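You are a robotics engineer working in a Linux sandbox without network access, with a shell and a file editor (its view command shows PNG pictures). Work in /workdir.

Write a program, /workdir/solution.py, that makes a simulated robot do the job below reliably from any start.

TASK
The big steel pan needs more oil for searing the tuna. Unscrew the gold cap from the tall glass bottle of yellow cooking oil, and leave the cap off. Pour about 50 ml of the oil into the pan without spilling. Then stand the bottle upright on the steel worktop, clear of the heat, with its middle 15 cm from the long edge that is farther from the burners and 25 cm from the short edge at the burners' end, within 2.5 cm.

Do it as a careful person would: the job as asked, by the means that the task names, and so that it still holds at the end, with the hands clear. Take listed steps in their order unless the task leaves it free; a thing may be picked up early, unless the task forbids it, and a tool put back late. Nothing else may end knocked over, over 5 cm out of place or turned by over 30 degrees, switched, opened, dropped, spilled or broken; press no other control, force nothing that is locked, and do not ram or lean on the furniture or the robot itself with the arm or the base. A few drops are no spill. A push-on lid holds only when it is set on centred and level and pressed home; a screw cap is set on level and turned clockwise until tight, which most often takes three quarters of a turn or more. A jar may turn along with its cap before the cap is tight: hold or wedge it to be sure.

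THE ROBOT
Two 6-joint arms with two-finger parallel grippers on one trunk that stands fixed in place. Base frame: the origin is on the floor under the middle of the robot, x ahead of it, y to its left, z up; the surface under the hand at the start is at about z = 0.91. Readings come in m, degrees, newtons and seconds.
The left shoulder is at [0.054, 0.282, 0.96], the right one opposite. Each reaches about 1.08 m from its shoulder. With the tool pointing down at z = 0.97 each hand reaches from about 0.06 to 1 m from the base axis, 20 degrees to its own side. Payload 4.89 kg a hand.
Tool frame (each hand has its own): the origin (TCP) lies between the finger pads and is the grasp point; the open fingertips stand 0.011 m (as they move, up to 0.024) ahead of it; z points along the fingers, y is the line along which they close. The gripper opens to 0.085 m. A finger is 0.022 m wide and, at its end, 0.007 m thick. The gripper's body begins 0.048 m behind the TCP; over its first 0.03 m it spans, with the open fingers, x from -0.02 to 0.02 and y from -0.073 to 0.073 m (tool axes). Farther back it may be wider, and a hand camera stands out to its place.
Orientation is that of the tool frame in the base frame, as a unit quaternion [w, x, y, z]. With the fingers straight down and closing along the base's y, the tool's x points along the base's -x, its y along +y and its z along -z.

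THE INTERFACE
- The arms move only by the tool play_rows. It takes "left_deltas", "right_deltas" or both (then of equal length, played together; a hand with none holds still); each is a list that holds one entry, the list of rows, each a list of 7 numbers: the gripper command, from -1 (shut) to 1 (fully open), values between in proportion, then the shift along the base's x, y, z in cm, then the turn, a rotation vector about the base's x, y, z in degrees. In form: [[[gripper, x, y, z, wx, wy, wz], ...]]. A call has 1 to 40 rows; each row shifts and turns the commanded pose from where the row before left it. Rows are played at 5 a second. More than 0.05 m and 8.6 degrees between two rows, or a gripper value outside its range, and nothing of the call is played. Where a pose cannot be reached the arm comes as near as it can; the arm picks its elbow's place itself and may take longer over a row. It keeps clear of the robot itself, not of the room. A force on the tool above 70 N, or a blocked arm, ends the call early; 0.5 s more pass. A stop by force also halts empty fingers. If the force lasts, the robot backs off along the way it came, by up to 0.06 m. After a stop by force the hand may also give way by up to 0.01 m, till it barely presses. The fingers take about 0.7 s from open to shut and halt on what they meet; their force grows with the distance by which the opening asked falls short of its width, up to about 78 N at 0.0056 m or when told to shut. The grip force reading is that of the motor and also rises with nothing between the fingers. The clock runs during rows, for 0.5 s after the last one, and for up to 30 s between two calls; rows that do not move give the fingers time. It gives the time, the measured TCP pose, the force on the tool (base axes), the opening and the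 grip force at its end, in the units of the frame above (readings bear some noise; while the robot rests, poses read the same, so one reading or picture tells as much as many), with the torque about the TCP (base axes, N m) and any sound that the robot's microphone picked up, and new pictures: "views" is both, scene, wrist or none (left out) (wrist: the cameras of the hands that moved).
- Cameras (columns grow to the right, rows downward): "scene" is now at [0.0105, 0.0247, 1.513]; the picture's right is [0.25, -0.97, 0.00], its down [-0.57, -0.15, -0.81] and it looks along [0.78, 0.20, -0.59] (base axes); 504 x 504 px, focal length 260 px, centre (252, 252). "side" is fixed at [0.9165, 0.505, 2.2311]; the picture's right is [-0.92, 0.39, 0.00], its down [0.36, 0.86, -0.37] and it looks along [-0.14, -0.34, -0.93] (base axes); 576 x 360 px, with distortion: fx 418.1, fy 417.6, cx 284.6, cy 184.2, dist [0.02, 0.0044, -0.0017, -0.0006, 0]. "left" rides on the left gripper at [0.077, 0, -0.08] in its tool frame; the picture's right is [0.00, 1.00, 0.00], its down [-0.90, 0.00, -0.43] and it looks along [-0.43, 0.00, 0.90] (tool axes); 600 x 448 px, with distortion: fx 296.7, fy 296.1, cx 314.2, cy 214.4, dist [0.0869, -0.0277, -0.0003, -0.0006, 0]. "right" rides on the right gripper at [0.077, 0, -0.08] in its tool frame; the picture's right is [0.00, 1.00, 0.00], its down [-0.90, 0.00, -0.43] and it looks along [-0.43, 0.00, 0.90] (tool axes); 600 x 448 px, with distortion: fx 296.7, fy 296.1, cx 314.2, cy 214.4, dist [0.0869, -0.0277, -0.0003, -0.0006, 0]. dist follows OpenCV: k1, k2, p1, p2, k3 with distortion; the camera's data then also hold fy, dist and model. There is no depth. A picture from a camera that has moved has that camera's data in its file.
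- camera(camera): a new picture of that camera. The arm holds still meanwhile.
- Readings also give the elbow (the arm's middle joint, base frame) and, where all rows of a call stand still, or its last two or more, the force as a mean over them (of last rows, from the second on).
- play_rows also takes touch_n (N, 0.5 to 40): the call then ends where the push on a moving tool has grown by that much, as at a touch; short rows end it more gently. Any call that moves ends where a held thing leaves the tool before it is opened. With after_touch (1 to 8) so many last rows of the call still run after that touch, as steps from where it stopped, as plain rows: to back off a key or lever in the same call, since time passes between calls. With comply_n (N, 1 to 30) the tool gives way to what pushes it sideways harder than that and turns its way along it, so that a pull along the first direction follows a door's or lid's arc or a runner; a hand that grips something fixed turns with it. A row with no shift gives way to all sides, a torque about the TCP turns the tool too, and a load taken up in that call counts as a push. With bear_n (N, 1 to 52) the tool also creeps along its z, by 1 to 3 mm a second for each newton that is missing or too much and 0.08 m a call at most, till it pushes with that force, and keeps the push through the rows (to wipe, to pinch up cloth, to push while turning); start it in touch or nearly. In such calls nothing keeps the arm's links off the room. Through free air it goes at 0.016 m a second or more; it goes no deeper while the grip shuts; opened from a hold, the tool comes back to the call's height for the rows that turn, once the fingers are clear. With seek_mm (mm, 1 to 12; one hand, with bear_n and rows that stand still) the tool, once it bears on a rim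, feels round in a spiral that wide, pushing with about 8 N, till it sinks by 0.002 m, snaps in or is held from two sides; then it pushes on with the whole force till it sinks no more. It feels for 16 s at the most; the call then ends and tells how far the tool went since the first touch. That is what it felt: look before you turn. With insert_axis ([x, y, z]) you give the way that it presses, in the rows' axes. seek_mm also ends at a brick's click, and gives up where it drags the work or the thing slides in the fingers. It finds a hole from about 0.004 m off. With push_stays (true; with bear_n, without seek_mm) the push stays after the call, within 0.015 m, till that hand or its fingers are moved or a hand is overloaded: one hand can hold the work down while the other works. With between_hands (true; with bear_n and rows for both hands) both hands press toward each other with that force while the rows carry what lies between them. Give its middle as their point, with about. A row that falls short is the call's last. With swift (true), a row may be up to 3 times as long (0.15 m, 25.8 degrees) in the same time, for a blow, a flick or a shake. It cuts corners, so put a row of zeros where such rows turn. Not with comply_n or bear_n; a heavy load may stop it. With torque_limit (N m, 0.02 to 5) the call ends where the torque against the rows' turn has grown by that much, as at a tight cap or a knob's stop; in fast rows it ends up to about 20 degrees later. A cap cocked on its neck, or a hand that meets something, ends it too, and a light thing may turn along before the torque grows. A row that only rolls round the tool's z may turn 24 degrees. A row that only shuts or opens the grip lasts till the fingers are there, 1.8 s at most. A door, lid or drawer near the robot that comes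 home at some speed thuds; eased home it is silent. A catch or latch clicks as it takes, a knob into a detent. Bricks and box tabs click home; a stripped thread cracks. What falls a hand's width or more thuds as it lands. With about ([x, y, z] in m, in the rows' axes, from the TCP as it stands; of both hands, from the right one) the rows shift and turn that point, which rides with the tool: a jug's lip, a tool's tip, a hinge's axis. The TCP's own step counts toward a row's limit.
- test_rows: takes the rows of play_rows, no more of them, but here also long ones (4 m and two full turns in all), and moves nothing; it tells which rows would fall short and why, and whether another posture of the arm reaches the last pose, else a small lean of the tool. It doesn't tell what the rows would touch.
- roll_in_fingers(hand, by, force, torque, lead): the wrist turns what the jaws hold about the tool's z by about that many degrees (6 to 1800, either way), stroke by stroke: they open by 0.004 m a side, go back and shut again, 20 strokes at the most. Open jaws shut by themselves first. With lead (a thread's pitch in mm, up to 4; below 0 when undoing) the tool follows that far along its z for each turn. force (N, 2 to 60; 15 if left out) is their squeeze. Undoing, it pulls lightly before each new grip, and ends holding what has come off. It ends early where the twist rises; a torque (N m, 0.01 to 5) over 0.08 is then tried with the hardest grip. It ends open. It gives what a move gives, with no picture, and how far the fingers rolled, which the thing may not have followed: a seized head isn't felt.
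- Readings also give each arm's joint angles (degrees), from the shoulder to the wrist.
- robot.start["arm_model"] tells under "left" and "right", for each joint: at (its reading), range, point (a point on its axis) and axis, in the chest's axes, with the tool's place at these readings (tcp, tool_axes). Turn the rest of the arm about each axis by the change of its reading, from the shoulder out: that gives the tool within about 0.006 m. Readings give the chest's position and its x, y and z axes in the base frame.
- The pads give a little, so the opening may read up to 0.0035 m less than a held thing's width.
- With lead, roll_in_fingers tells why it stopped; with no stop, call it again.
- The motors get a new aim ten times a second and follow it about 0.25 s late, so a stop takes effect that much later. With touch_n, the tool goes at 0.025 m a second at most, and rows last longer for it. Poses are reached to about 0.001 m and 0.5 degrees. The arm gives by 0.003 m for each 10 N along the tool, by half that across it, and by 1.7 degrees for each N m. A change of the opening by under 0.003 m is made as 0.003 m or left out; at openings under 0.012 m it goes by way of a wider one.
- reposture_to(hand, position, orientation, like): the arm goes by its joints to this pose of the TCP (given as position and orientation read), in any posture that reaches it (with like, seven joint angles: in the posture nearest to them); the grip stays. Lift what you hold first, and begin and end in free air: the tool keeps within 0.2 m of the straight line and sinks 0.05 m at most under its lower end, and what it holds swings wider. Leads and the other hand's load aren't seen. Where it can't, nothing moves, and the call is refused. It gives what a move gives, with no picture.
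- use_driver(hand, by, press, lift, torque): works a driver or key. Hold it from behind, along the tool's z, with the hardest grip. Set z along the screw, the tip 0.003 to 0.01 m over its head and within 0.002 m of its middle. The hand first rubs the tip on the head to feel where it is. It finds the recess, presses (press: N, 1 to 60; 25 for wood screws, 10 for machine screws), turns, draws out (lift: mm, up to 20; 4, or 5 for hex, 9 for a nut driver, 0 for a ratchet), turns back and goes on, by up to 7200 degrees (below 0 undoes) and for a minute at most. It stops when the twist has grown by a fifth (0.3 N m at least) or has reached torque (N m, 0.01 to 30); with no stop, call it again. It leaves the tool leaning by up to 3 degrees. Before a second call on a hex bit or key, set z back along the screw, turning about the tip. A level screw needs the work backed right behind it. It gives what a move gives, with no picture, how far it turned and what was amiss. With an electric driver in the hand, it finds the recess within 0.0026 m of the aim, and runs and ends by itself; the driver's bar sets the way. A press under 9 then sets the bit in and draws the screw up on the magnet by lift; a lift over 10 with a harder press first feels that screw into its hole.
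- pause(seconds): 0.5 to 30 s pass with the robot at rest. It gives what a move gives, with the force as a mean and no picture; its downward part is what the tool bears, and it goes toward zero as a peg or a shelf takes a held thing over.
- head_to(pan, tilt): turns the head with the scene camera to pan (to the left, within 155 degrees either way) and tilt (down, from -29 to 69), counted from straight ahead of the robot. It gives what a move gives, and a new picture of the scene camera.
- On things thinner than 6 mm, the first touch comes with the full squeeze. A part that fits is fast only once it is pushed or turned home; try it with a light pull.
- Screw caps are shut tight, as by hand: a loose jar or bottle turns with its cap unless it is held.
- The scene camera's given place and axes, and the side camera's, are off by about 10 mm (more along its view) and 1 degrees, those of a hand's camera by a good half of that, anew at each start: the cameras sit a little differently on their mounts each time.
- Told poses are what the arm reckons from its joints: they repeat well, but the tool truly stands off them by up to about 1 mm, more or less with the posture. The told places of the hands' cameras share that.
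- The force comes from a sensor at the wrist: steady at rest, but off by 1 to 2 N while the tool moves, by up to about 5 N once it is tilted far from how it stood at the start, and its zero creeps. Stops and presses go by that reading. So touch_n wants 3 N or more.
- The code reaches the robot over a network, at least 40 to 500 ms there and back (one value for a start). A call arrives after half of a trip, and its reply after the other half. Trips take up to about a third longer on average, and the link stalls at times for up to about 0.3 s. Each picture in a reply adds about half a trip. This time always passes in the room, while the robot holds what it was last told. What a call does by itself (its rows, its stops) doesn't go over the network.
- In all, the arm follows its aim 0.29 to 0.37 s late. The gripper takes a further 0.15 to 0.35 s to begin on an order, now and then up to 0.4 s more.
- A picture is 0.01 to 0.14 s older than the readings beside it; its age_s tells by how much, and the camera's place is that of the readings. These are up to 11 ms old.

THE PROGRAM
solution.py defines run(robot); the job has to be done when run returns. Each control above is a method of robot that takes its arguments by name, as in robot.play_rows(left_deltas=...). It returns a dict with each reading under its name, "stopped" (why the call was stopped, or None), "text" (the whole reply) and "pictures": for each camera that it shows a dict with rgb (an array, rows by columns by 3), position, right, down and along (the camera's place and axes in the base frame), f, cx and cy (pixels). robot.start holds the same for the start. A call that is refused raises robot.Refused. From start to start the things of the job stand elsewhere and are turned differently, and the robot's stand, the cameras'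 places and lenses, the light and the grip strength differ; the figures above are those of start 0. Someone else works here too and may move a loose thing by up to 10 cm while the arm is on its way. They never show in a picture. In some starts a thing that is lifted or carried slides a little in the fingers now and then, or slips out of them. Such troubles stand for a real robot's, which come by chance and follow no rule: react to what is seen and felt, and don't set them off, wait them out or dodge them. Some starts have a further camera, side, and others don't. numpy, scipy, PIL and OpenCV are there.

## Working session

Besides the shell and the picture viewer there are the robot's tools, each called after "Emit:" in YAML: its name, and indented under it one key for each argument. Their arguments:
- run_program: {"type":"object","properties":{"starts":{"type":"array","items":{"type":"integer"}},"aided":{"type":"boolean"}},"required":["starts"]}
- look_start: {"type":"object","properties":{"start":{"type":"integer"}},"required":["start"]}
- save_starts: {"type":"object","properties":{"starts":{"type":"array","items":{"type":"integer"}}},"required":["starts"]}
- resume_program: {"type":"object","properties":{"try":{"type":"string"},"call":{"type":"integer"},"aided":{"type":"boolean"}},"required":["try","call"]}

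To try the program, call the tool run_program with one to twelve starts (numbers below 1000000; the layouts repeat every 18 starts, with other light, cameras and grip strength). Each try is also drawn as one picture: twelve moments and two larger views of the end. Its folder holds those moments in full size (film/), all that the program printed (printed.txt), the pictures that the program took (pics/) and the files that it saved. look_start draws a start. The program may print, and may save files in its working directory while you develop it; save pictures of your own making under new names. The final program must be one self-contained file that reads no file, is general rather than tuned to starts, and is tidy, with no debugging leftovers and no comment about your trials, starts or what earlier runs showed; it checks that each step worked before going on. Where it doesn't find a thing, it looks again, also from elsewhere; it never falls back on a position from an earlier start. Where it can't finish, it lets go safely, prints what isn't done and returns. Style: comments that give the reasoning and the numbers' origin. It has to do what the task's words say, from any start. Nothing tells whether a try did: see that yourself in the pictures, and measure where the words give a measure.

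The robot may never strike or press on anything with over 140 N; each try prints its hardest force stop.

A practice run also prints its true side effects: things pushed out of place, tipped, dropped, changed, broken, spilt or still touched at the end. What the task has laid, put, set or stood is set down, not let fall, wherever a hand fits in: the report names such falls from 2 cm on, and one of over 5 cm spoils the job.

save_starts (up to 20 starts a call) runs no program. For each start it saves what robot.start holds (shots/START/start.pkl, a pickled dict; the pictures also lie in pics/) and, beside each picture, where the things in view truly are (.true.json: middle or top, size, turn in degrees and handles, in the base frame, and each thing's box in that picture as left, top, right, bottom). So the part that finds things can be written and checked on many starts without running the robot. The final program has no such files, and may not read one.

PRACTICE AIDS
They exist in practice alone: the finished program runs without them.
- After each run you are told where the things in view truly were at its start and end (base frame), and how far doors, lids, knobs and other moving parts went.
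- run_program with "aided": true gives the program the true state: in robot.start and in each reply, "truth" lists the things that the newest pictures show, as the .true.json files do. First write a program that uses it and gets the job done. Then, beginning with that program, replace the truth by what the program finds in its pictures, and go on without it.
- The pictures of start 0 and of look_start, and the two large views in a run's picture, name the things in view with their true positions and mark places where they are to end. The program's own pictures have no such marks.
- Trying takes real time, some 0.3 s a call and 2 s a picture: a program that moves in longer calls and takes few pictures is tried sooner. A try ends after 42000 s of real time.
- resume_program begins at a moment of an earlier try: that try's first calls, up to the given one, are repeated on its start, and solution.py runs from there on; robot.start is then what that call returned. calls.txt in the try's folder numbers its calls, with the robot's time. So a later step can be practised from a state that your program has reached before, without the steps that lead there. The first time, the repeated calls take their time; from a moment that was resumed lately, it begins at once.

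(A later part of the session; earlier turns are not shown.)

```bash
cd /workdir; cat src/a_head.py src/b_see.py
```

```text
"""Unscrew the oil bottle, pour 50 ml into the pan and stand the bottle at its place.

The left hand holds the bottle from the side throughout, the right hand looks from above and
takes the cap off. The wrist's force sensor is too coarse for 46 g of oil, so the left hand's
camera reads the oil's level through the glass, and the oil is poured in measured dips.
"""
from contextlib import suppress

import cv2
import numpy as np
from scipy import ndimage
from scipy.spatial.transform import Rotation

UP = np.array([0.0, 0.0, 1.0])

# From the task and the robot's description (m, ml).
WORKTOP_Z = 0.91
FROM_LONG_EDGE, FROM_SHORT_EDGE = 0.15, 0.25
DOSE = 50.0

# Measures of the things (m). The bottle is square, with labels on two opposite faces.
BOTTLE_WIDTH, BOTTLE_HEIGHT = 0.062, 0.288
SHOULDER_HEIGHT, MOUTH_RADIUS = 0.192, 0.0135
CAP_RADIUS, CAP_TOP, CAP_LENGTH = 0.0163, 0.291, 0.02
PAN_RADIUS, PAN_RIM_Z = 0.138, 0.995


class Trouble(Exception):
    """A step can't be finished."""


class Lost(Trouble):
    """The bottle has left the hand and has to be looked for."""


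def flat(heading):
    """The level unit vector at this heading (degrees from x toward y)."""
    return np.array([np.cos(np.radians(heading)), np.sin(np.radians(heading)), 0.0])


def bearing(vector):
    return float(np.degrees(np.arctan2(vector[1], vector[0])))


def at_height(point, z):
    return np.array([point[0], point[1], z])


def turn(axis, degrees):
    return Rotation.from_rotvec(np.asarray(axis) * degrees, degrees=True).as_matrix()


def aim(heading, pitch):
    """Tool axes for fingers that point at this heading, pitched down, and close level."""
    z = flat(heading) * np.cos(np.radians(pitch)) - UP * np.sin(np.radians(pitch))
    y = flat(heading + 90)
    return np.column_stack([np.cross(y, z), y, z])


def ramp(value, low, high):
    return np.clip((value - low) / (high - low), 0, 1)


# ---------------------------------------------------------------------------------------------
# Seeing

class View:
    """A picture with its camera's geometry."""

    def __init__(self, picture, shift=0.0):
        self.rgb = np.asarray(picture["rgb"], np.float32)
        self.origin = np.asarray(picture["position"], float) + shift
        self.axes = np.array([picture["right"], picture["down"], picture["along"]], float)
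        self.matrix = np.array([[picture["f"], 0, picture["cx"]],
                                [0, picture.get("fy", picture["f"]), picture["cy"]], [0, 0, 1]])
        self.dist = np.asarray(picture.get("dist", np.zeros(5)), float)

    def colours(self, points):
        """The colours seen at a grid of points, and which of the points are in the picture."""
        local = (points - self.origin) @ self.axes.T
        depth = np.maximum(local[..., 2], 1e-3)
        x, y = local[..., 0] / depth, local[..., 1] / depth
        r2 = x * x + y * y
        k1, k2, p1, p2, k3 = self.dist
        bend = 1 + r2 * (k1 + r2 * (k2 + r2 * k3))
        u = (x * bend + 2 * p1 * x * y + p2 * (r2 + 2 * x * x)) * self.matrix[0, 0] + self.matrix[0, 2]
        v = (y * bend + 2 * p2 * x * y + p1 * (r2 + 2 * y * y)) * self.matrix[1, 1] + self.matrix[1, 2]
        rows, columns = self.rgb.shape[:2]
        # Beyond the picture's corners (r2 about 2) the distortion polynomial folds back.
        seen = (r2 < 2.2) & (u >= 2) & (u <= columns - 3) & (v >= 2) & (v <= rows - 3)
        u, v = (np.where(seen, a, 0).astype(np.float32) for a in (u, v))
        return cv2.remap(self.rgb, u, v, cv2.INTER_LINEAR), seen

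    def plan(self, centre, half, step):
        """The picture laid out on the level plane through centre: colours, seen, points."""
        ticks = np.arange(-round(half / step), round(half / step) + 1) * step
        x, y = np.meshgrid(ticks, ticks, indexing="ij")
        points = np.asarray(centre) + np.dstack([x, y, 0 * x])
        return (*self.colours(points), points)

    def ray(self, column, row):
        x, y = cv2.undistortPoints(np.array([[[column, row]]], float), self.matrix, self.dist)[0, 0]
        return np.array([x, y, 1]) @ self.axes

    def on_plane(self, column, row, z):
        """Where a pixel's ray meets the level plane at z; None if it doesn't."""
        ray = self.ray(column, row)
        reach = (z - self.origin[2]) / ray[2]
        return self.origin + reach * ray if reach > 0 else None


def hsv(rgb):
    """Hue (degrees, -60 to 300), saturation (0 to 1) and value (0 to 255)."""
    hue, saturation, value = cv2.split(cv2.cvtColor(np.ascontiguousarray(rgb), cv2.COLOR_RGB2HSV))
    return (hue + 60) % 360 - 60, saturation, value


def gold(rgb):
    """0 to 1. The cap's hue is 35 to 55 degrees; floor and wood lie under 30, walls are pale."""
    hue, saturation, value = hsv(rgb)
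    return (ramp(hue, 28, 34) * ramp(hue, 68, 60) * ramp(saturation, 0.35, 0.55)
            * ramp(value, 25, 45))


def amber(rgb):
    """Oil takes green and blue out of what lies behind it: about 1, against 0.3 for glass."""
    shade = np.log(rgb + 4)
    return 2 * shade[..., 0] - shade[..., 1] - shade[..., 2]


def cap_candidates(view):
    """Places where a gold spot may be the cap of a standing bottle, the likeliest first."""
    strength = gold(view.rgb)
    count, labels, stats, middles = cv2.connectedComponentsWithStats((strength > 0.5).astype(np.uint8))
    found = []
    for i in range(1, count):
        spot = view.on_plane(*middles[i], WORKTOP_Z + CAP_TOP - CAP_LENGTH / 2)
        # Farther out than this no arm could take it.
        if spot is None or not (0.25 < spot[0] < 0.95 and abs(spot[1]) < 0.6):
            continue
        depth = (spot - view.origin) @ view.axes[2]
        size = stats[i, cv2.CC_STAT_AREA] / (2 * CAP_RADIUS * view.matrix[0, 0] / depth) ** 2
        if not 0.15 < size < 3:
            continue
        # The oil shows straight below the cap, just over the worktop.
        foot = np.array([[at_height(spot, WORKTOP_Z + z) + view.axes[0] * side
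                          for side in np.linspace(-0.02, 0.02, 9)] for z in np.linspace(0, 0.04, 9)])
        colours, seen = view.colours(foot)
        found.append((min(size, 1 / size) * (0.3 + np.mean(gold(colours) * seen)), spot))
    return [at_height(spot, WORKTOP_Z) for _, spot in sorted(found, key=lambda f: -f[0])]


def spread(image, kernel):
    return cv2.filter2D(np.float32(image), -1, np.float32(kernel), borderType=cv2.BORDER_CONSTANT)


def best_circle(colours, seen, radii, inside):
    """The cell that a circle of one of these radii (in cells) is centred on, and the share of
    its outline that shows. Only circles that hold a fair part of the mask inside count."""
    shade = np.log(colours + 10)
    slope = ndimage.gaussian_filter(shade, (1, 1, 0), order=(1, 0, 0)) \
        + 1j * ndimage.gaussian_filter(shade, (1, 1, 0), order=(0, 1, 0))
    # Squaring doubles the angle, so an edge counts whichever side is brighter: metal has glare.
    edges = (slope ** 2).mean(axis=2) / (np.sqrt((abs(slope) ** 2).mean(axis=2)) + 0.02) ** 2
    edges *= ndimage.binary_erosion(seen, iterations=4)
    ticks = np.arange(-round(max(radii)) - 5, round(max(radii)) + 6)
    offset = ticks[:, None] + 1j * ticks[None, :]
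    score = 0
    for radius in radii:
        ring = np.exp(-0.5 * ((abs(offset) - radius) / 1.2) ** 2)
        kernel = ring / ring.sum() * np.exp(2j * np.angle(offset))
        score = np.maximum(score, spread(edges.real, kernel.real) + spread(edges.imag, kernel.imag))
    disc = abs(offset) < 0.75 * max(radii)
    score *= ramp(spread(inside * seen, disc / disc.sum()), 0.1, 0.35)
    peak = np.unravel_index(np.argmax(score), score.shape)
    return peak, float(score[peak])


def find_top(view, near, capped):
    """The middle of the cap, or of the open mouth, in a close view from above; or None."""
    step, half = 0.0005, 0.16
    colours, seen, points = view.plan(near, half, step)
    if capped:
        radius, inside = CAP_RADIUS, gold(colours)
    else:
        # Unlike burners and knobs, the mouth has oil straight below it.
        below, below_seen, _ = view.plan(at_height(near, WORKTOP_Z + 0.04), half, step)
        radius, inside = MOUTH_RADIUS, amber(below) > np.percentile(amber(below)[below_seen], 25) + 0.3
    # The camera's height is a few percent off, and so is the apparent size.
    peak, score = best_circle(colours, seen, radius / step * np.linspace(0.9, 1.1, 5), inside)
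    return points[peak] if score > 0.3 else None


def shows_cap(view, place):
    """Whether there is gold at this place; the cap would fill a third of the patch."""
    colours, seen, _ = view.plan(place, 0.025, 0.001)
    return np.mean(gold(colours) * seen) > 0.08


def is_bare(view, place):
    """Whether the worktop is of one colour for 5 cm round this place."""
    colours, seen, _ = view.plan(place, 0.05, 0.002)
    shade = ndimage.gaussian_filter(np.log(colours + 10), (1, 1, 0))
    return bool(seen.all() and np.max(abs(shade - np.median(shade, axis=(0, 1)))) < 0.4)


def shoulder_scores(view, cap):
    """For each whole degree of yaw, how well a square fits the dark line round the shoulder."""
    step = 0.0005
    colours, _, _ = view.plan(at_height(cap, WORKTOP_Z + SHOULDER_HEIGHT), 0.06, step)
    shade = np.log(colours.mean(axis=2) + 10)
    middle = len(shade) // 2
    side, run, slack = (round(v / step) for v in (BOTTLE_WIDTH / 2 - 0.001, 0.018, 0.006))
    scores = np.zeros(180)
    for yaw in range(180):
        turned = cv2.warpAffine(shade, cv2.getRotationMatrix2D((middle, middle), -yaw, 1), shade.shape)
        # Limiting each pixel's share keeps a burner or a knob behind the glass from taking over.
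        valley = np.clip(ndimage.gaussian_filter1d(turned, 2, axis=0, order=2), -0.02, 0.02)
        profile = ndimage.maximum_filter1d(valley[:, middle - run:middle + run + 1].mean(axis=1), 3)
        shifts = middle + np.arange(-slack, slack + 1)
        scores[yaw] = np.max(profile[shifts - side] + profile[shifts + side])
    return scores[:90] + scores[90:]


def find_pan(view):
    """The middle of the pan's rim; or None."""
    step = 0.003
    colours, seen, points = view.plan([0.8, 0.1, PAN_RIM_Z], 0.5, step)
    # Plates are white and burners black, while the pan's floor is a pale brown.
    hue, saturation, value = hsv(colours)
    brown = (hue > 10) & (hue < 65) & (saturation > 0.15) & (value > 40) & (value < 190)
    peak, score = best_circle(colours, seen, [PAN_RADIUS / step], brown)
    return points[peak] if score > 0.3 else None


def fit_line(points):
    """The line that most of the points lie on, as a point and a direction; or None."""
    best = np.zeros(len(points), bool)
    for i in range(0, len(points) - 30, 3):
        direction = points[i + 30] - points[i]
        near = abs(np.cross(points - points[i], direction)[:, 2]) < 0.004 * np.linalg.norm(direction)
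        if near.sum() > best.sum():
            best = near
    if best.sum() < max(60, 0.4 * len(points)):
        return None
    middle = points[best].mean(axis=0)
    return middle, np.linalg.svd(points[best] - middle, full_matrices=False)[2][0]


def find_goal(view):
    """The bottle's place, from a view down on the near long edge and the left short edge."""
    colours, seen, points = view.plan(at_height(view.origin + [0.1, 0, 0], WORKTOP_Z), 0.4, 0.002)
    _, saturation, value = hsv(colours)
    # The steel is pale and bright; the floor is dark red, the robot dark grey.
    bright = np.median(value[180:220, 150:200])
    steel = ndimage.binary_opening(seen & (saturation < 0.35) & (value > 0.55 * bright), iterations=3)
    labels, count = ndimage.label(steel)
    if not count:
        return None
    top = labels == 1 + np.argmax(np.bincount(labels.ravel())[1:])
    inside = ndimage.binary_erosion(seen, iterations=4)
    last = len(top) - 1
    near = [(np.argmax(top[:, j]), j) for j in range(last) if top[:, j].any()]
    left = [(i, last - np.argmax(top[i, ::-1])) for i in range(last) if top[i].any()]
    normals, offsets = [], []
    for edge, inward, distance in ((near, flat(0), FROM_LONG_EDGE), (left, flat(-90), FROM_SHORT_EDGE)):
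        line = fit_line(np.array([points[at] for at in edge if inside[at]]))
        if line is None:
            return None
        normal = np.cross(UP, line[1])
        if abs(normal @ inward) < 0.9:
            return None
        normal *= np.sign(normal @ inward)
        normals.append(normal[:2])
        offsets.append(normal @ line[0] + distance)
    return at_height(np.linalg.solve(normals, offsets), WORKTOP_Z)


def face_view(view, foot, heading, half, heights):
    """The picture laid out on the plane of the bottle's near face, for a camera that looks at
    this heading: colours and seen by height and sideways offset, and those offsets."""
    sides = np.arange(-half, half, 0.0005)
    face = np.asarray(foot) - flat(heading) * BOTTLE_WIDTH / 2
    points = face + heights[:, None, None] * UP + sides[None, :, None] * flat(heading + 90)
    return (*view.colours(points), sides)


def find_foot(view, foot, heading):
    """Where the bottle stands, by the oil that shows under its label in a level view; or None."""
    heights = np.arange(-0.012, 0.026, 0.0005)
    colours, seen, sides = face_view(view, foot, heading, 0.08, heights)
    strength = ndimage.gaussian_filter(amber(colours), 1.5)
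    steel = np.percentile(strength[seen], 25)
    oil = seen & (strength > steel + 0.3)
    labels, count = ndimage.label(ndimage.binary_closing(oil[heights > 0.01].mean(axis=0) > 0.3, iterations=8))
    if not count:
        return None
    columns = labels == 1 + np.argmax(np.bincount(labels)[1:])
    if not 0.65 < np.ptp(sides[columns]) / BOTTLE_WIDTH < 1.2:
        return None
    # A foot that stands farther off than thought shows higher up, by similar triangles.
    bottom = heights[np.argmax(oil[:, columns].mean(axis=1) > 0.4)]
    point = foot - flat(heading) * BOTTLE_WIDTH / 2 + flat(heading + 90) * sides[columns].mean() + bottom * UP
    ray = point - view.origin
    return view.origin + ray * (WORKTOP_Z - view.origin[2]) / ray[2] + flat(heading) * BOTTLE_WIDTH / 2


def is_clear(view, foot, heading):
    """Whether the near face is bare glass. Low down, oil is more amber than the face's upper
    part by about 0.8; the white label isn't at all, and the yellow one by twice as much."""
    low, high = (amber(colours)[seen] for colours, seen, _ in
                 (face_view(view, foot, heading, 0.02, np.arange(*band, 0.0005))
                  for band in ((0.037, 0.045), (0.1, 0.125))))
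    return bool(low.size and 0.33 < np.median(low) - np.percentile(high, 30) < 1.3)


def oil_level(view, foot, heading):
    """The oil's height over foot, seen through a clear face; or None."""
    heights = np.arange(-0.02, 0.16, 0.0002)
    colours, seen, _ = face_view(view, foot, heading, 0.02, heights)
    rows = seen.all(axis=1)
    # The oil runs right across the face, while dark things behind it blank out a part only.
    profile = np.percentile(ndimage.gaussian_filter(amber(colours[rows]), 1), 65, axis=1)
    glass, oil = np.median(profile[-len(profile) // 3:]), np.percentile(profile[:len(profile) // 4], 70)
    if oil - glass < 0.35:
        return None
    # The level is the height with the most oil below it and the most bare glass above.
    votes = ramp(profile, glass, oil) - 0.45
    return float(heights[rows][np.argmax(np.cumsum(votes))])


def camera_shift(view, position, axes, gap):
    """How far a hand's camera sits from its told place (tool axes), by where the corners of
    the open fingertips show against the worktop; or None."""
    shade = ndimage.gaussian_filter(view.rgb.max(axis=2), 0.7)
    corners, rays = [], []
    for side in (-1, 1):
        # A finger is 0.022 m wide and its tip stands 0.011 m ahead of the TCP.
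        corner = position + axes @ [0.011, side * gap / 2, 0.011]
        told = view.matrix @ view.axes @ (corner - view.origin)
        left, top = (max(0, round(v) - 70) for v in told[:2] / told[2])
        window = shade[top:top + 140, left:left + 140]
        labels, count = ndimage.label(window < 0.6 * np.median(window[:40]))
        if not count:
            return None
        rows, columns = np.nonzero(labels == 1 + np.argmax(np.bincount(labels.ravel())[1:]))
        # The corner is the finger's pixel farthest up and inward.
        tip = rows + side * columns <= np.min(rows + side * columns) + 1
        corners.append(corner)
        rays.append(view.ray(left + columns[tip].mean() - side, top + rows[tip].mean() - 1))
    across = [np.eye(3) - np.outer(ray, ray) / (ray @ ray) for ray in rays]
    origin = np.linalg.solve(sum(across), sum(a @ corner for a, corner in zip(across, corners)))
    miss = np.linalg.norm(across[0] @ (origin - corners[0]))
    shift = (origin - view.origin) @ axes
    return shift if miss < 0.002 and np.linalg.norm(shift) < 0.03 else None
```

```bash
cd /workdir; cat src/c_move.py
```

```text
# ---------------------------------------------------------------------------------------------
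# Moving

OPEN, SHUT = 1.0, -1.0
# Steps per row (m, degrees): in free air, with the bottle low over the worktop, and near things.
FREE, CARRY, NEAR = (0.035, 7.0), (0.015, 4.0), (0.008, 3.0)


class Hand:
    """One arm with its gripper and camera. A pose is the TCP's position and the tool's axes."""

    def __init__(self, robot, side):
        self.robot, self.side = robot, side
        self.reading = robot.start
        self.grip = OPEN
        self.camera_shift = np.zeros(3)
        self.base = np.add(robot.start["chest position"], robot.start["arm_model"][side]["point"][0])

    def read(self, name):
        return self.reading[f"{self.side}_{name}"]

    @property
    def position(self):
        return np.array(self.read("position"))

    @property
    def axes(self):
        w, x, y, z = self.read("orientation")
        return Rotation.from_quat([x, y, z, w]).as_matrix()

    @property
    def gap(self):
        return self.read("finger_gap")

    def look(self):
        picture = self.robot.camera(camera=self.side)["pictures"][self.side]
        return View(picture, self.axes @ self.camera_shift)

    def rows_through(self, poses, pace):
        """Rows that begin at the measured pose, so that errors don't add up from call to call."""
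        rows = []
        position, axes = self.position, self.axes
        for next_position, next_axes in poses:
            shift = np.asarray(next_position) - position
            swing = Rotation.from_matrix(next_axes @ axes.T).as_rotvec(degrees=True)
            count = int(max(np.linalg.norm(shift) / pace[0], np.linalg.norm(swing) / pace[1])) + 1
            rows += [[self.grip, *(100 * shift / count).tolist(), *(swing / count).tolist()]] * count
            position, axes = np.asarray(next_position), next_axes
        return rows

    def reaches(self, *poses):
        # test_rows takes rows of any length, so one for each pose will do.
        reply = self.robot.test_rows(**{f"{self.side}_deltas": [self.rows_through(poses, (2, 180))]})
        return "fall short" not in reply["text"]

    def play(self, rows, **options):
        """Tells whether the rows ran to their end without a stop."""
        for first in range(0, len(rows), 40):
            deltas = {f"{self.side}_deltas": [rows[first:first + 40]]}
            self.reading = self.robot.play_rows(**deltas, **options)
            if self.reading["stopped"]:
                return False
            if "out of reach" in self.reading["text"]:
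                raise Trouble(f"the {self.side} arm is at the end of its reach")
        return True

    def follow(self, *poses, pace=FREE):
        return self.play(self.rows_through(poses, pace))

    def move(self, *poses, pace=FREE):
        if not self.follow(*poses, pace=pace):
            raise Trouble(f"the {self.side} arm was held up ({self.reading['stopped']})")

    def shifted(self, by):
        return self.position + by, self.axes

    def feel(self, pose, force):
        """Goes slowly toward the pose till something pushes back; tells whether it did."""
        return not self.play(self.rows_through([pose], (0.003, 3.0)), touch_n=force)

    def roll(self, degrees):
        """Turns a hand that points down about the upright; such rows may be 24 degrees long."""
        count = int(abs(degrees) / 20) + 1
        self.play([[self.grip, 0, 0, 0, 0, 0, degrees / count]] * count)

    def jaws(self, grip):
        self.grip = grip
        self.play([[grip, 0, 0, 0, 0, 0, 0]])
```

```bash
cd /workdir; cat src/d_job.py
```

```text
# ---------------------------------------------------------------------------------------------
# The job

# The hand's camera leans 25 degrees against the fingers, so with this pitch it looks level at
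# the oil; the pitch also keeps the wrist well over the worktop.
PITCH = 25
# Near the bottle's centre of mass, with 7 cm of straight wall above in case it slides.
GRIP_HEIGHT = 0.12
# The TCP stops this much short of the bottle's axis, which leaves the palm 5 mm of room.
GRIP_SHORT = 0.003
# From this far back the camera sees the bottle's foot, and the fingers can swing round it.
STAND_OFF = 0.10
# The bottle is opened and gauged where both arms reach with ease, short of the burners. With
# this heading the left arm stays on its own side.
STATION, STATION_HEADING = np.array([0.55, 0.0, WORKTOP_Z]), -70
# At the bottle's place, which is close to the robot, the hand has room to back off to the left.
GOAL_HEADING = -95
# The fingertips then pass 5 cm over the cap, and an arm that points down reaches 0.7 m.
LOOK_Z, LOOK_REACH = WORKTOP_Z + 0.36, 0.70
LEFT_REST = np.array([0.38, 0.46, 1.31]), aim(0, 90)
RIGHT_REST = np.array([0.36, -0.44, 1.31]), aim(0, 90)

# The bottle tips 65 degrees to the left of the fingers: one pad then bears it from below, and
# the wrist stays above the pan and away from its singular posture.
POUR_HEADING, POUR_TOWARD = -55, 10
# Tipping begins this far from the pan's middle, clear of its rim and its short handle.
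POUR_RUN_UP = 0.29
# The lower finger's knuckle, 0.073 m under the bottle's axis, then clears the pan's rim.
MOUTH_Z = PAN_RIM_Z + 0.075
# A dip row by row, in degrees short of its deepest angle: ease in, hold for a second, and come
# up briskly, so that the stream breaks off over the pan.
DIP = (21, 19, 16, 13, 10, 7, 4, 1.5, 0, 0, 0, 0, 0, 0, 1.5, 4.5, 9, 14, 19, 24, 29)
# The bore is 0.054 m square, with well rounded corners.
ML_PER_M = 2730.0
# Oil can be added but not taken back, so each dip aims a little low.
AIMED, ENOUGH = DOSE - 1, DOSE - 5


def dip_angle(level, dose):
    """How far to tip the bottle for a dip that pours this dose (ml) from this level (m).

    A dip pours about the square of the angle past the onset, as the flow and its duration both
    grow with that angle. The three figures are the calibration of DIP for this bottle."""
    onset = 97.15 - 104.4 * level
    return onset + 0.98 * np.sqrt(max(dose, 0))


def grip_pose(foot, heading, height=GRIP_HEIGHT, back=0.0):
    return at_height(foot, WORKTOP_Z + height) - flat(heading) * (GRIP_SHORT + back), aim(heading, PITCH)


class Job:
    def __init__(self, robot):
        self.robot = robot
        self.left, self.right = Hand(robot, "left"), Hand(robot, "right")
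        self.goal = self.cap_spot = None
        self.capped = True
        self.first_level, self.poured = None, 0.0
        # The middle of the bottle's foot: in the left tool's frame while it is held, and in the
        # base frame where it was last let go.
        self.held = self.left_at = None

    # -- Looking about

    def goal_sightings(self):
        """The bottle's place as seen from one pose after another. The camera stays over the
        worktop, since from outside the pale cabinet under it would pass for steel."""
        for x, y, heading in ((0.36, 0.25, 0), (0.37, 0.28, 50), (0.34, 0.3, 20), (0.38, 0.22, 80)):
            self.left.move(([x, y, 1.31], aim(heading, 90)))
            goal = find_goal(self.left.look())
            if goal is not None:
                yield goal
        raise Trouble("the worktop's corner wasn't found")

    def seat_camera(self, goal):
        """Finds the left camera's true seat, low over the corner, where only steel is in view."""
        left = self.left
        for offset, heading in (([0, 0.1, 0.08], 0), ([0.02, 0.12, 0.06], -60), ([0.03, 0.08, 0.06], 30)):
            left.move((goal + offset, aim(heading, 90)))
            shift = camera_shift(left.look(), left.position, left.axes, left.gap)
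            if shift is not None:
                left.camera_shift = shift
                return
        raise Trouble("the left camera doesn't show its fingertips")

    def survey(self):
        self.rest_right()
        self.seat_camera(next(self.goal_sightings()))
        goals = []
        for goal in self.goal_sightings():
            agreeing = [other for other in goals if np.linalg.norm(other - goal) < 0.02]
            if agreeing:
                self.goal = np.mean([goal, *agreeing], axis=0)
                return
            goals.append(goal)

    def rest_left(self):
        self.left.move((at_height(self.left.position, LEFT_REST[0][2]), self.left.axes), LEFT_REST)

    def rest_right(self):
        position = self.right.position
        self.right.move((at_height(position, max(position[2], LOOK_Z)), self.right.axes), RIGHT_REST)

    def hover(self, spot):
        """Takes the right hand over spot, or as near as it reaches, for a look down."""
        outward = at_height(spot - self.right.base, 0)
        heading = bearing(outward)
        place = self.right.base + flat(heading) * min(np.linalg.norm(outward), LOOK_REACH)
        self.right.move((at_height(place, LOOK_Z), aim(heading, 90)))

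    def sight_top(self, near):
        """Looks down on the bottle twice, the hand turned by half a turn in between, which
        cancels the camera's offset. Returns the bottle's foot and yaw, or None."""
        right = self.right
        top = at_height(near, WORKTOP_Z + (CAP_TOP if self.capped else BOTTLE_HEIGHT))
        for _ in range(4):
            self.hover(top)
            views, tops = [], []
            for roll in (90, -180):
                right.roll(roll)
                views.append(right.look())
                tops.append(find_top(views[-1], top, self.capped))
            right.roll(90)
            seen = [found for found in tops if found is not None]
            if not seen:
                return None
            # The two sightings differ by twice the camera's offset, 0.045 m at the worst.
            agree = len(seen) == 2 and np.linalg.norm(seen[0] - seen[1]) < 0.045
            under_hand, top = top, np.mean(seen, axis=0)
            if agree and np.linalg.norm(top - under_hand) < 0.035:
                scores = sum(shoulder_scores(view, found) for view, found in zip(views, tops))
                yaw = int(np.argmax(ndimage.gaussian_filter1d(scores, 1.5, mode="wrap")))
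                return at_height(top, WORKTOP_Z), yaw
        return None

    def find_bottle(self):
        """The head's camera proposes places and the right hand's camera checks them; failing
        that, the hand searches the worktop itself."""
        def guesses():
            if self.left_at is not None:
                yield self.left_at
            for pan in (-8, 15) if self.capped else ():
                self.rest_right()
                picture = self.robot.head_to(pan=pan, tilt=35)["pictures"]["scene"]
                yield from cap_candidates(View(picture))[:2]
            yield from ([x, y, WORKTOP_Z] for y in (0.05, -0.13, -0.31) for x in (0.48, 0.66))

        self.rest_left()
        for guess in guesses():
            found = self.sight_top(guess)
            if found:
                self.rest_right()
                return found
        raise Trouble("the bottle wasn't found standing on the worktop")

    def locate_pan(self):
        for x, y, heading in ((0.62, -0.22, 55), (0.68, -0.25, 70), (0.6, -0.3, 40)):
            self.right.move(([x, y, 1.3], aim(heading, 72)))
            pan = find_pan(self.right.look())
            if pan is not None:
                return pan
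        raise Trouble("the pan wasn't found")

    def locate_cap_spot(self):
        """A bare place for the cap, level with the bottle's place but on the right hand's side."""
        for y in (-0.26, -0.36, -0.46, -0.56):
            spot = np.array([self.goal[0], y, WORKTOP_Z])
            self.hover(spot)
            if is_bare(self.right.look(), spot):
                return spot
        raise Trouble("no free place for the cap was found")

    # -- Holding the bottle

    @property
    def heading(self):
        return bearing(self.left.axes[:, 1]) - 90

    @property
    def foot(self):
        return self.left.position + self.left.axes @ self.held

    def holding(self):
        return abs(self.left.gap - BOTTLE_WIDTH) < 0.003

    def note_hold(self, foot):
        self.held = (at_height(foot, WORKTOP_Z) - self.left.position) @ self.left.axes

    def grasp(self, foot, heading, backs=(STAND_OFF, 0.055)):
        """Nears the bottle, checking at each stage that it is still there, and shuts the jaws.
        Tells whether that worked; if not, the hand has backed off again."""
        left = self.left
        for back in backs:
            left.move(grip_pose(foot, heading, back=back), pace=NEAR)
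            seen = find_foot(left.look(), foot, heading)
            # Distance is judged from the foot's height in the picture, the worse the farther off.
            if seen is None or np.linalg.norm(seen - foot) > 0.008 + 0.1 * back:
                return False
        foot = foot + flat(heading + 90) * ((seen - foot) @ flat(heading + 90))
        if not left.feel(grip_pose(foot, heading), 6):
            # A bottle that is caught askew reads wider; a turn of the hand lays the pads flat.
            for twist in (0, 8, -8):
                left.move(grip_pose(foot, heading + twist), pace=NEAR)
                left.jaws(SHUT)
                if self.holding():
                    self.note_hold(foot)
                    return True
                missed = left.gap < BOTTLE_WIDTH
                left.jaws(OPEN)
                if missed:
                    break
        self.let_go()
        return False

    def reach_for(self, foot, yaw):
        """Comes down beside the bottle and grasps it; tells whether that worked."""
        # Two faces are open to the arm. A heading near -40 keeps the hand away from the pan, but
        # toward 0 the arm may come too near the trunk.
        first = -40 + (yaw + 40 + 45) % 90 - 45
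        # Where there is room, the hand comes down well clear of the bottle.
        for heading in (first, first - 90):
            for backs in ((0.16, STAND_OFF, 0.055), (0.11, 0.055)):
                # At this height the camera under the hand passes over the cap.
                way = [grip_pose(foot, heading, height, backs[0]) for height in (0.38, GRIP_HEIGHT)]
                if self.left.reaches(*way, grip_pose(foot, heading)):
                    self.left.move(*way)
                    return self.grasp(foot, heading, backs)
        raise Trouble("the bottle is out of the left arm's reach")

    def let_go(self):
        self.left.jaws(OPEN)
        self.held, self.left_at = None, at_height(self.left.position, WORKTOP_Z)
        self.left.move(grip_pose(self.left_at, self.heading, back=STAND_OFF), pace=NEAR)

    def release(self):
        """Lets go of the standing bottle, backs off and looks where it has settled."""
        self.let_go()
        foot = find_foot(self.left.look(), self.left_at, self.heading)
        if foot is None:
            raise Lost("the bottle doesn't stand as it was let go")
        return foot

    def retake(self):
        if not self.grasp(self.release(), self.heading):
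            raise Lost("the bottle couldn't be taken again")

    def carried(self, foot, heading, clearance=0.015):
        """The hand's pose with the upright bottle this high over foot: low, since it is glass."""
        axes = aim(heading, PITCH)
        return at_height(foot, WORKTOP_Z + clearance) - axes @ self.held, axes

    def lower(self):
        """Lowers the bottle till the worktop bears it."""
        if self.holding() and not self.left.feel(self.carried(self.foot, self.heading, -0.015), 5):
            raise Trouble("the bottle didn't meet the worktop")

    def set_down(self):
        """Stands the bottle on the worktop, and mends the grip if the touch tells of a slide."""
        left = self.left
        self.lower()
        slide = left.position[2] - WORKTOP_Z - GRIP_HEIGHT
        foot = self.foot
        if 0.006 < slide < 0.012:
            left.jaws(OPEN)
            left.move(grip_pose(foot, self.heading), pace=NEAR)
            left.jaws(SHUT)
        self.note_hold(foot)
        # After a longer slide its foot may have dragged, which leaves it askew in the fingers.
        if abs(slide) >= 0.012 or not self.holding():
            self.retake()

    def lift_to(self, foot, heading, clearance=0.015):
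        """Brings the bottle over foot; if it slips on the way, it is taken again where it is."""
        left = self.left
        for _ in range(4):
            if (left.follow(self.carried(self.foot, self.heading), pace=NEAR) and self.holding()
                    and left.follow(self.carried(foot, heading, clearance), pace=CARRY) and self.holding()):
                return
            self.lower()
            self.retake()
        raise Trouble("the bottle keeps slipping")

    def carry(self, foot, heading):
        self.lift_to(foot, heading)
        self.set_down()

    def fetch_bottle(self):
        """Brings the bottle to the station, held so that a clear face is toward the camera."""
        left = self.left
        if not self.reach_for(*self.find_bottle()):
            raise Lost("the bottle wasn't where it had been seen")
        for _ in range(4):
            if is_clear(left.look(), self.foot, self.heading):
                return self.carry(STATION, STATION_HEADING)
            self.lift_to(STATION, STATION_HEADING + 45)
            self.lower()
            foot = self.release()
            left.move(*(grip_pose(foot, STATION_HEADING + by, back=STAND_OFF) for by in range(45, -46, -15)))
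            if not self.grasp(foot, STATION_HEADING - 45):
                raise Lost("the bottle couldn't be taken by its labelled faces")
        raise Trouble("no face of the bottle shows the oil")

    # -- The cap

    def unscrew(self):
        """One go at the cap, while the left hand keeps the bottle from turning."""
        right = self.right
        found = self.sight_top(self.foot)
        if not found:
            return
        foot = found[0]
        if np.linalg.norm(foot - self.foot) > 0.008:
            self.rest_right()
            return self.retake()
        self.note_hold(foot)
        # The fingertips then end level with the cap's rim, so that they can set it down.
        top, axes = foot + CAP_TOP * UP, aim(bearing(foot - right.base), 90)
        right.move((top + 0.03 * UP, axes))
        if not right.feel((top, axes), 6):
            # The thread is about a turn long, at 3 mm a turn; a hand shuts a cap with under 2 N m.
            right.reading = self.robot.roll_in_fingers(hand="right", by=-900, force=40, torque=2.0, lead=-3)
            if "still held" in (right.reading["stopped"] or ""):
                right.grip = SHUT
                return self.put_cap_down()
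        right.jaws(OPEN)
        right.move((at_height(right.position, LOOK_Z), right.axes), pace=NEAR)
        self.unwind()

    def unwind(self):
        """Takes the right wrist's last joint back to the middle of its range."""
        self.right.roll(self.right.read("joint angles")[6])

    def put_cap_down(self):
        right = self.right
        above = at_height(right.position, LOOK_Z - 0.02)
        # The hand goes down only once its whole width is past the bottle.
        beside = above + flat(bearing(self.cap_spot - above)) * 0.16
        axes, roll = right.axes, right.read("joint angles")[6]
        way = (beside, turn(UP, roll / 2) @ axes), (self.cap_spot + 0.06 * UP, turn(UP, roll) @ axes)
        if right.follow((above, axes), pace=NEAR) and right.follow(*way) and right.gap > CAP_RADIUS:
            right.feel(right.shifted(-0.06 * UP), 4)
        else:
            print("The cap slipped out of the fingers.")
        right.jaws(OPEN)
        right.move((at_height(right.position, LOOK_Z), right.axes))
        self.unwind()

    def take_cap_off(self):
        self.cap_spot = self.locate_cap_spot()
        for _ in range(5):
            self.unscrew()
            self.hover(self.foot)
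            self.capped = shows_cap(self.right.look(), self.foot + CAP_TOP * UP)
            if not self.capped:
                return
        raise Trouble("the cap didn't come off")

    # -- The oil

    def gauge(self):
        """The oil's level in the standing bottle, which also tells how much has been poured."""
        for _ in range(3):
            level = oil_level(self.left.look(), self.foot, self.heading)
            if level is not None:
                self.first_level = self.first_level or level
                self.poured = (self.first_level - level) * ML_PER_M
                return level
            self.retake()
        raise Trouble("the oil's level isn't to be seen")

    def tipped(self, pan, angle):
        """The hand's pose with the bottle tipped toward the pan by this angle. The hand rises
        first and advances later; from 80 degrees on it only turns."""
        toward, hinge = flat(POUR_TOWARD), flat(POUR_TOWARD + 90)
        start, upright = self.carried(pan - toward * POUR_RUN_UP, POUR_HEADING, 0.02)
        mouth = upright @ self.held + BOTTLE_HEIGHT * UP
        # The stream carries about 2 cm, which brings it to the pan's middle.
        end = at_height(pan - toward * 0.02, MOUTH_Z) - turn(hinge, 92) @ mouth
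        share = np.sin(np.radians(90 * min(angle / 80, 1)))
        return start + (end - start) * [share ** 2, share ** 2, share], turn(hinge, angle) @ upright

    def tip(self, pan, angles):
        return self.left.follow(*(self.tipped(pan, angle) for angle in angles)) and self.holding()

    def right_bottle(self, pan):
        """Comes back upright along the way of tipping, from wherever that has ended."""
        for _ in range(3):
            if self.left.gap < CAP_RADIUS:
                raise Trouble("the bottle slipped out of the fingers while it was tipped")
            tilt = np.degrees(np.arccos(min(1, self.left.axes[2] @ aim(0, PITCH)[2])))
            if self.tip(pan, np.linspace(tilt, 0, int(tilt / 5) + 2)[1:]):
                return
        raise Trouble("the bottle couldn't be brought upright")

    def dip(self, level, angle):
        """Tips the bottle over the pan once and stands it at the station again. Tells whether it
        went all the way: not if the bottle had slid far or the pan had been moved."""
        pan = self.locate_pan()
        self.lift_to(pan - flat(POUR_TOWARD) * POUR_RUN_UP, POUR_HEADING, 0.02)
        # A bottle that has slid down shows its level lower against the hand.
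        shown = oil_level(self.left.look(), self.foot, self.heading)
        ready = shown is not None and abs(shown - level) < 0.012
        if ready:
            try:
                ready = self.tip(pan, np.linspace(0, angle - DIP[0], 19)[1:])
                now = find_pan(self.right.look())
                ready = ready and now is not None and np.linalg.norm(now - pan) < 0.03
                if ready:
                    self.tip(pan, angle - np.array(DIP))
            finally:
                self.right_bottle(pan)
        self.carry(STATION, STATION_HEADING)
        return ready

    def pour(self):
        level = self.gauge()
        lags = [0.0]
        for _ in range(8):
            if self.poured >= ENOUGH:
                return
            # A dip that poured too little may be chance, so only a lag seen twice is made up for.
            angle = dip_angle(level, AIMED - self.poured) + min(lags[-2:])
            dipped = self.dip(level, angle)
            before, level = level, self.gauge()
            if dipped:
                lags.append(angle - dip_angle(before, (before - level) * ML_PER_M))
                # No grip is that far askew; pouring on by a false reading could empty the bottle.
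                if lags[-1] > 5.5:
                    raise Trouble("the level didn't fall, although the bottle was tipped")
        raise Trouble("the bottle couldn't be tipped as needed")

    # -- The end

    def stand_bottle(self):
        self.rest_right()
        for _ in range(3):
            self.lift_to(self.goal, GOAL_HEADING)
            self.lower()
            foot = self.release()
            # Half of the 2.5 cm allowed; the rest is left for the error of the place itself.
            if np.linalg.norm(foot - self.goal) < 0.0125:
                return self.left.move(self.left.shifted(0.15 * UP))
            if not self.grasp(foot, GOAL_HEADING):
                raise Lost("the bottle couldn't be taken again")
        raise Trouble("the bottle stands off its place")

    def with_bottle(self, step):
        """Does a step that needs the bottle in the left hand, fetching it whenever it isn't."""
        for tries_left in reversed(range(5)):
            try:
                if self.held is None:
                    self.fetch_bottle()
                return step()
            except Lost:
                if not tries_left:
                    raise

    def give_up(self):
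        """Sets down what the hands hold, where that can be done, and lets go."""
        with suppress(Trouble, self.robot.Refused):
            if self.right.grip == SHUT:
                self.put_cap_down()
        with suppress(Trouble, self.robot.Refused):
            # The fingers close level only while the bottle is upright.
            if self.held is not None and abs(self.left.axes[2, 1]) < 0.1:
                self.lower()
                self.let_go()
            elif self.left.gap < CAP_RADIUS:
                self.left.jaws(OPEN)
                self.left.move(self.left.shifted(0.15 * UP))


def run(robot):
    job = Job(robot)
    to_do = {"unscrewing the cap": job.take_cap_off,
             f"pouring {DOSE:.0f} ml into the pan": job.pour,
             "standing the bottle at its place": job.stand_bottle}
    try:
        job.survey()
        for name in list(to_do):
            job.with_bottle(to_do[name])
            del to_do[name]
    except (Trouble, robot.Refused) as trouble:
        job.give_up()
        print(f"Not done: {', '.join(to_do)} ({job.poured:.0f} ml poured). Reason: {trouble}.")
    else:
        print(f"Done: the cap is off, {job.poured:.0f} ml are poured, the bottle stands at its place.")
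```

```bash
cd /workdir; cat dev/trace.py; cat dev/sum.sh; cat dev/rec.py; cat src/*.py dev/trace.py > solution.py; python -c "import solution"; python -m pyflakes src/*.py 2>/dev/null | head -5; nproc
```

```text
# ---- development tracing
import pickle as _pk, traceback as _tb, inspect as _ins
_LOG = open('trace.txt', 'w', buffering=1); _REC = []; _T = {'t': 0, 'truth': None}
def _f(x):
    if isinstance(x, (tuple, list)): return '(' + ' '.join(_f(v) for v in x) + ')'
    if isinstance(x, np.ndarray): return str(np.round(x, 4).tolist()) if x.size < 5 else '[..]'
    if isinstance(x, float): return '%.4f' % x
    return str(x) if isinstance(x, (int, str, bool, np.bool_, type(None))) else '.'
def _log(*a): print('%6.1f' % _T['t'], *a, file=_LOG)
def _wrap(name):
    fn = globals()[name]
    def w(*a, **k):
        r = fn(*a, **k); _log('  ', name, _f(a[1:]), '->', _f(r))
        _REC.append((name, {**a[0].__dict__, 'rgb': a[0].rgb.astype(np.uint8)}, a[1:], r, _T['truth'], _T['t'])); return r
    globals()[name] = w
for _n in ('cap_candidates', 'find_top', 'find_pan', 'find_goal', 'find_foot', 'is_clear', 'oil_level', 'camera_shift', 'shows_cap', 'is_bare'): _wrap(_n)
def _wrapm(name):
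    fn = getattr(Job, name)
    def w(s, *a, **k):
        _log(name, _f(a)); r = fn(s, *a, **k)
        _log('/' + name, _f(r), 'L', _f(s.left.position), s.left.gap, s.left.read('grip_force'), s.left.read('ft_force'), 'R', _f(s.right.position), s.right.gap); return r
    setattr(Job, name, w)
for _n, _v in list(Job.__dict__.items()):
    if _ins.isfunction(_v) and _n not in ('__init__', 'hover', 'holding', 'note_hold', 'carried', 'tipped', 'rest_right', 'rest_left', 'goal_sightings'): _wrapm(_n)
class _Spy:
    def __init__(s, r): s._r = r; s.start = r.start; s.Refused = r.Refused; s.log = []
    def __getattr__(s, n):
        def c(**k):
            o = getattr(s._r, n)(**k); _T['t'] = o.get('time', _T['t'])
            s.log.append((n, k, {a: b for a, b in o.items() if a != 'pictures'}))
            if o.get('pictures') and o.get('truth'):
                _T['truth'] = o['truth']; _log('    true', *[(t['name'][:3], t['centre'], t['yaw'], t['tilt']) for t in o['truth'] if t['name'] in ('lid', 'canola oil bottle')])
            if o.get('stopped') and 'as much as was asked' not in o['stopped']: _log('  STOP', n, o['stopped'])
            if 'out of reach' in o.get('text', ''): _log('  SHORT', [l for l in o['text'].split('\n') if 'reach' in l or 'joint angles' in l])
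            for l in o.get('text', '').split('\n'):
                if 'sound' in l or 'heard' in l: _log('  SOUND', l)
            return o
        return c
_run = run
def run(robot):
    spy = _Spy(robot)
    try: _run(spy)
    except Exception: _log(_tb.format_exc()); print(_tb.format_exc().splitlines()[-1][-120:])
    finally: _pk.dump(_REC, open('rec.pkl', 'wb')); _pk.dump(spy.log, open('log.pkl', 'wb'))
for d in "$@"; do echo -n "${d##*start}: "; grep -E "oil_level|STOP|SOUND|SHORT| retake|/grasp False|> None|shows_cap.*True|is_bare.*False| find_bottle| unscrew|Error| give_up|/dip False|INJ" $d/trace.txt | grep -v "come off" | sed -E 's/\(.*\) ->//; s/ \(\)//; s/^ *[0-9.]+ +//; s/ +/ /g; s/ L \[.*//; s/oil_level //' | cut -c1-200 | tr '\n' ';'; echo; done
import pickle, numpy as np, cv2, glob
src=''.join(open(f).read() for f in sorted(glob.glob('/workdir/src/*.py'))); S={}; exec(src,S)
def load(d,name=None):
    out=[]
    for n,v,a,r,tr,t in pickle.load(open(d+'/rec.pkl','rb')):
        if name and n!=name: continue
        V=S['View'].__new__(S['View']); V.__dict__.update(v); V.rgb=V.rgb.astype(np.float32); out.append((n,V,a,r,tr,t))
    return out
def grid(ims,cols,w,path='/tmp/m.png'):
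    ims=[cv2.resize(np.uint8(np.clip(i,0,255)),(w,int(w*i.shape[0]/i.shape[1])),interpolation=cv2.INTER_AREA) for i in ims]
    h=max(i.shape[0] for i in ims); G=np.zeros((h*((len(ims)+cols-1)//cols),w*cols,3),np.uint8)
    for k,i in enumerate(ims): G[k//cols*h:k//cols*h+i.shape[0],k%cols*w:k%cols*w+w]=i if i.ndim==3 else i[...,None]
    cv2.imwrite(path,G[...,::-1])
2
```

```bash
cd /workdir; ls runs | tail -4; cat src/*.py dev/trace.py | cmp - solution.py && echo "solution = src + trace"
```

```text
012_start42
012_start43
012_start56
012_start62
solution = src + trace
```

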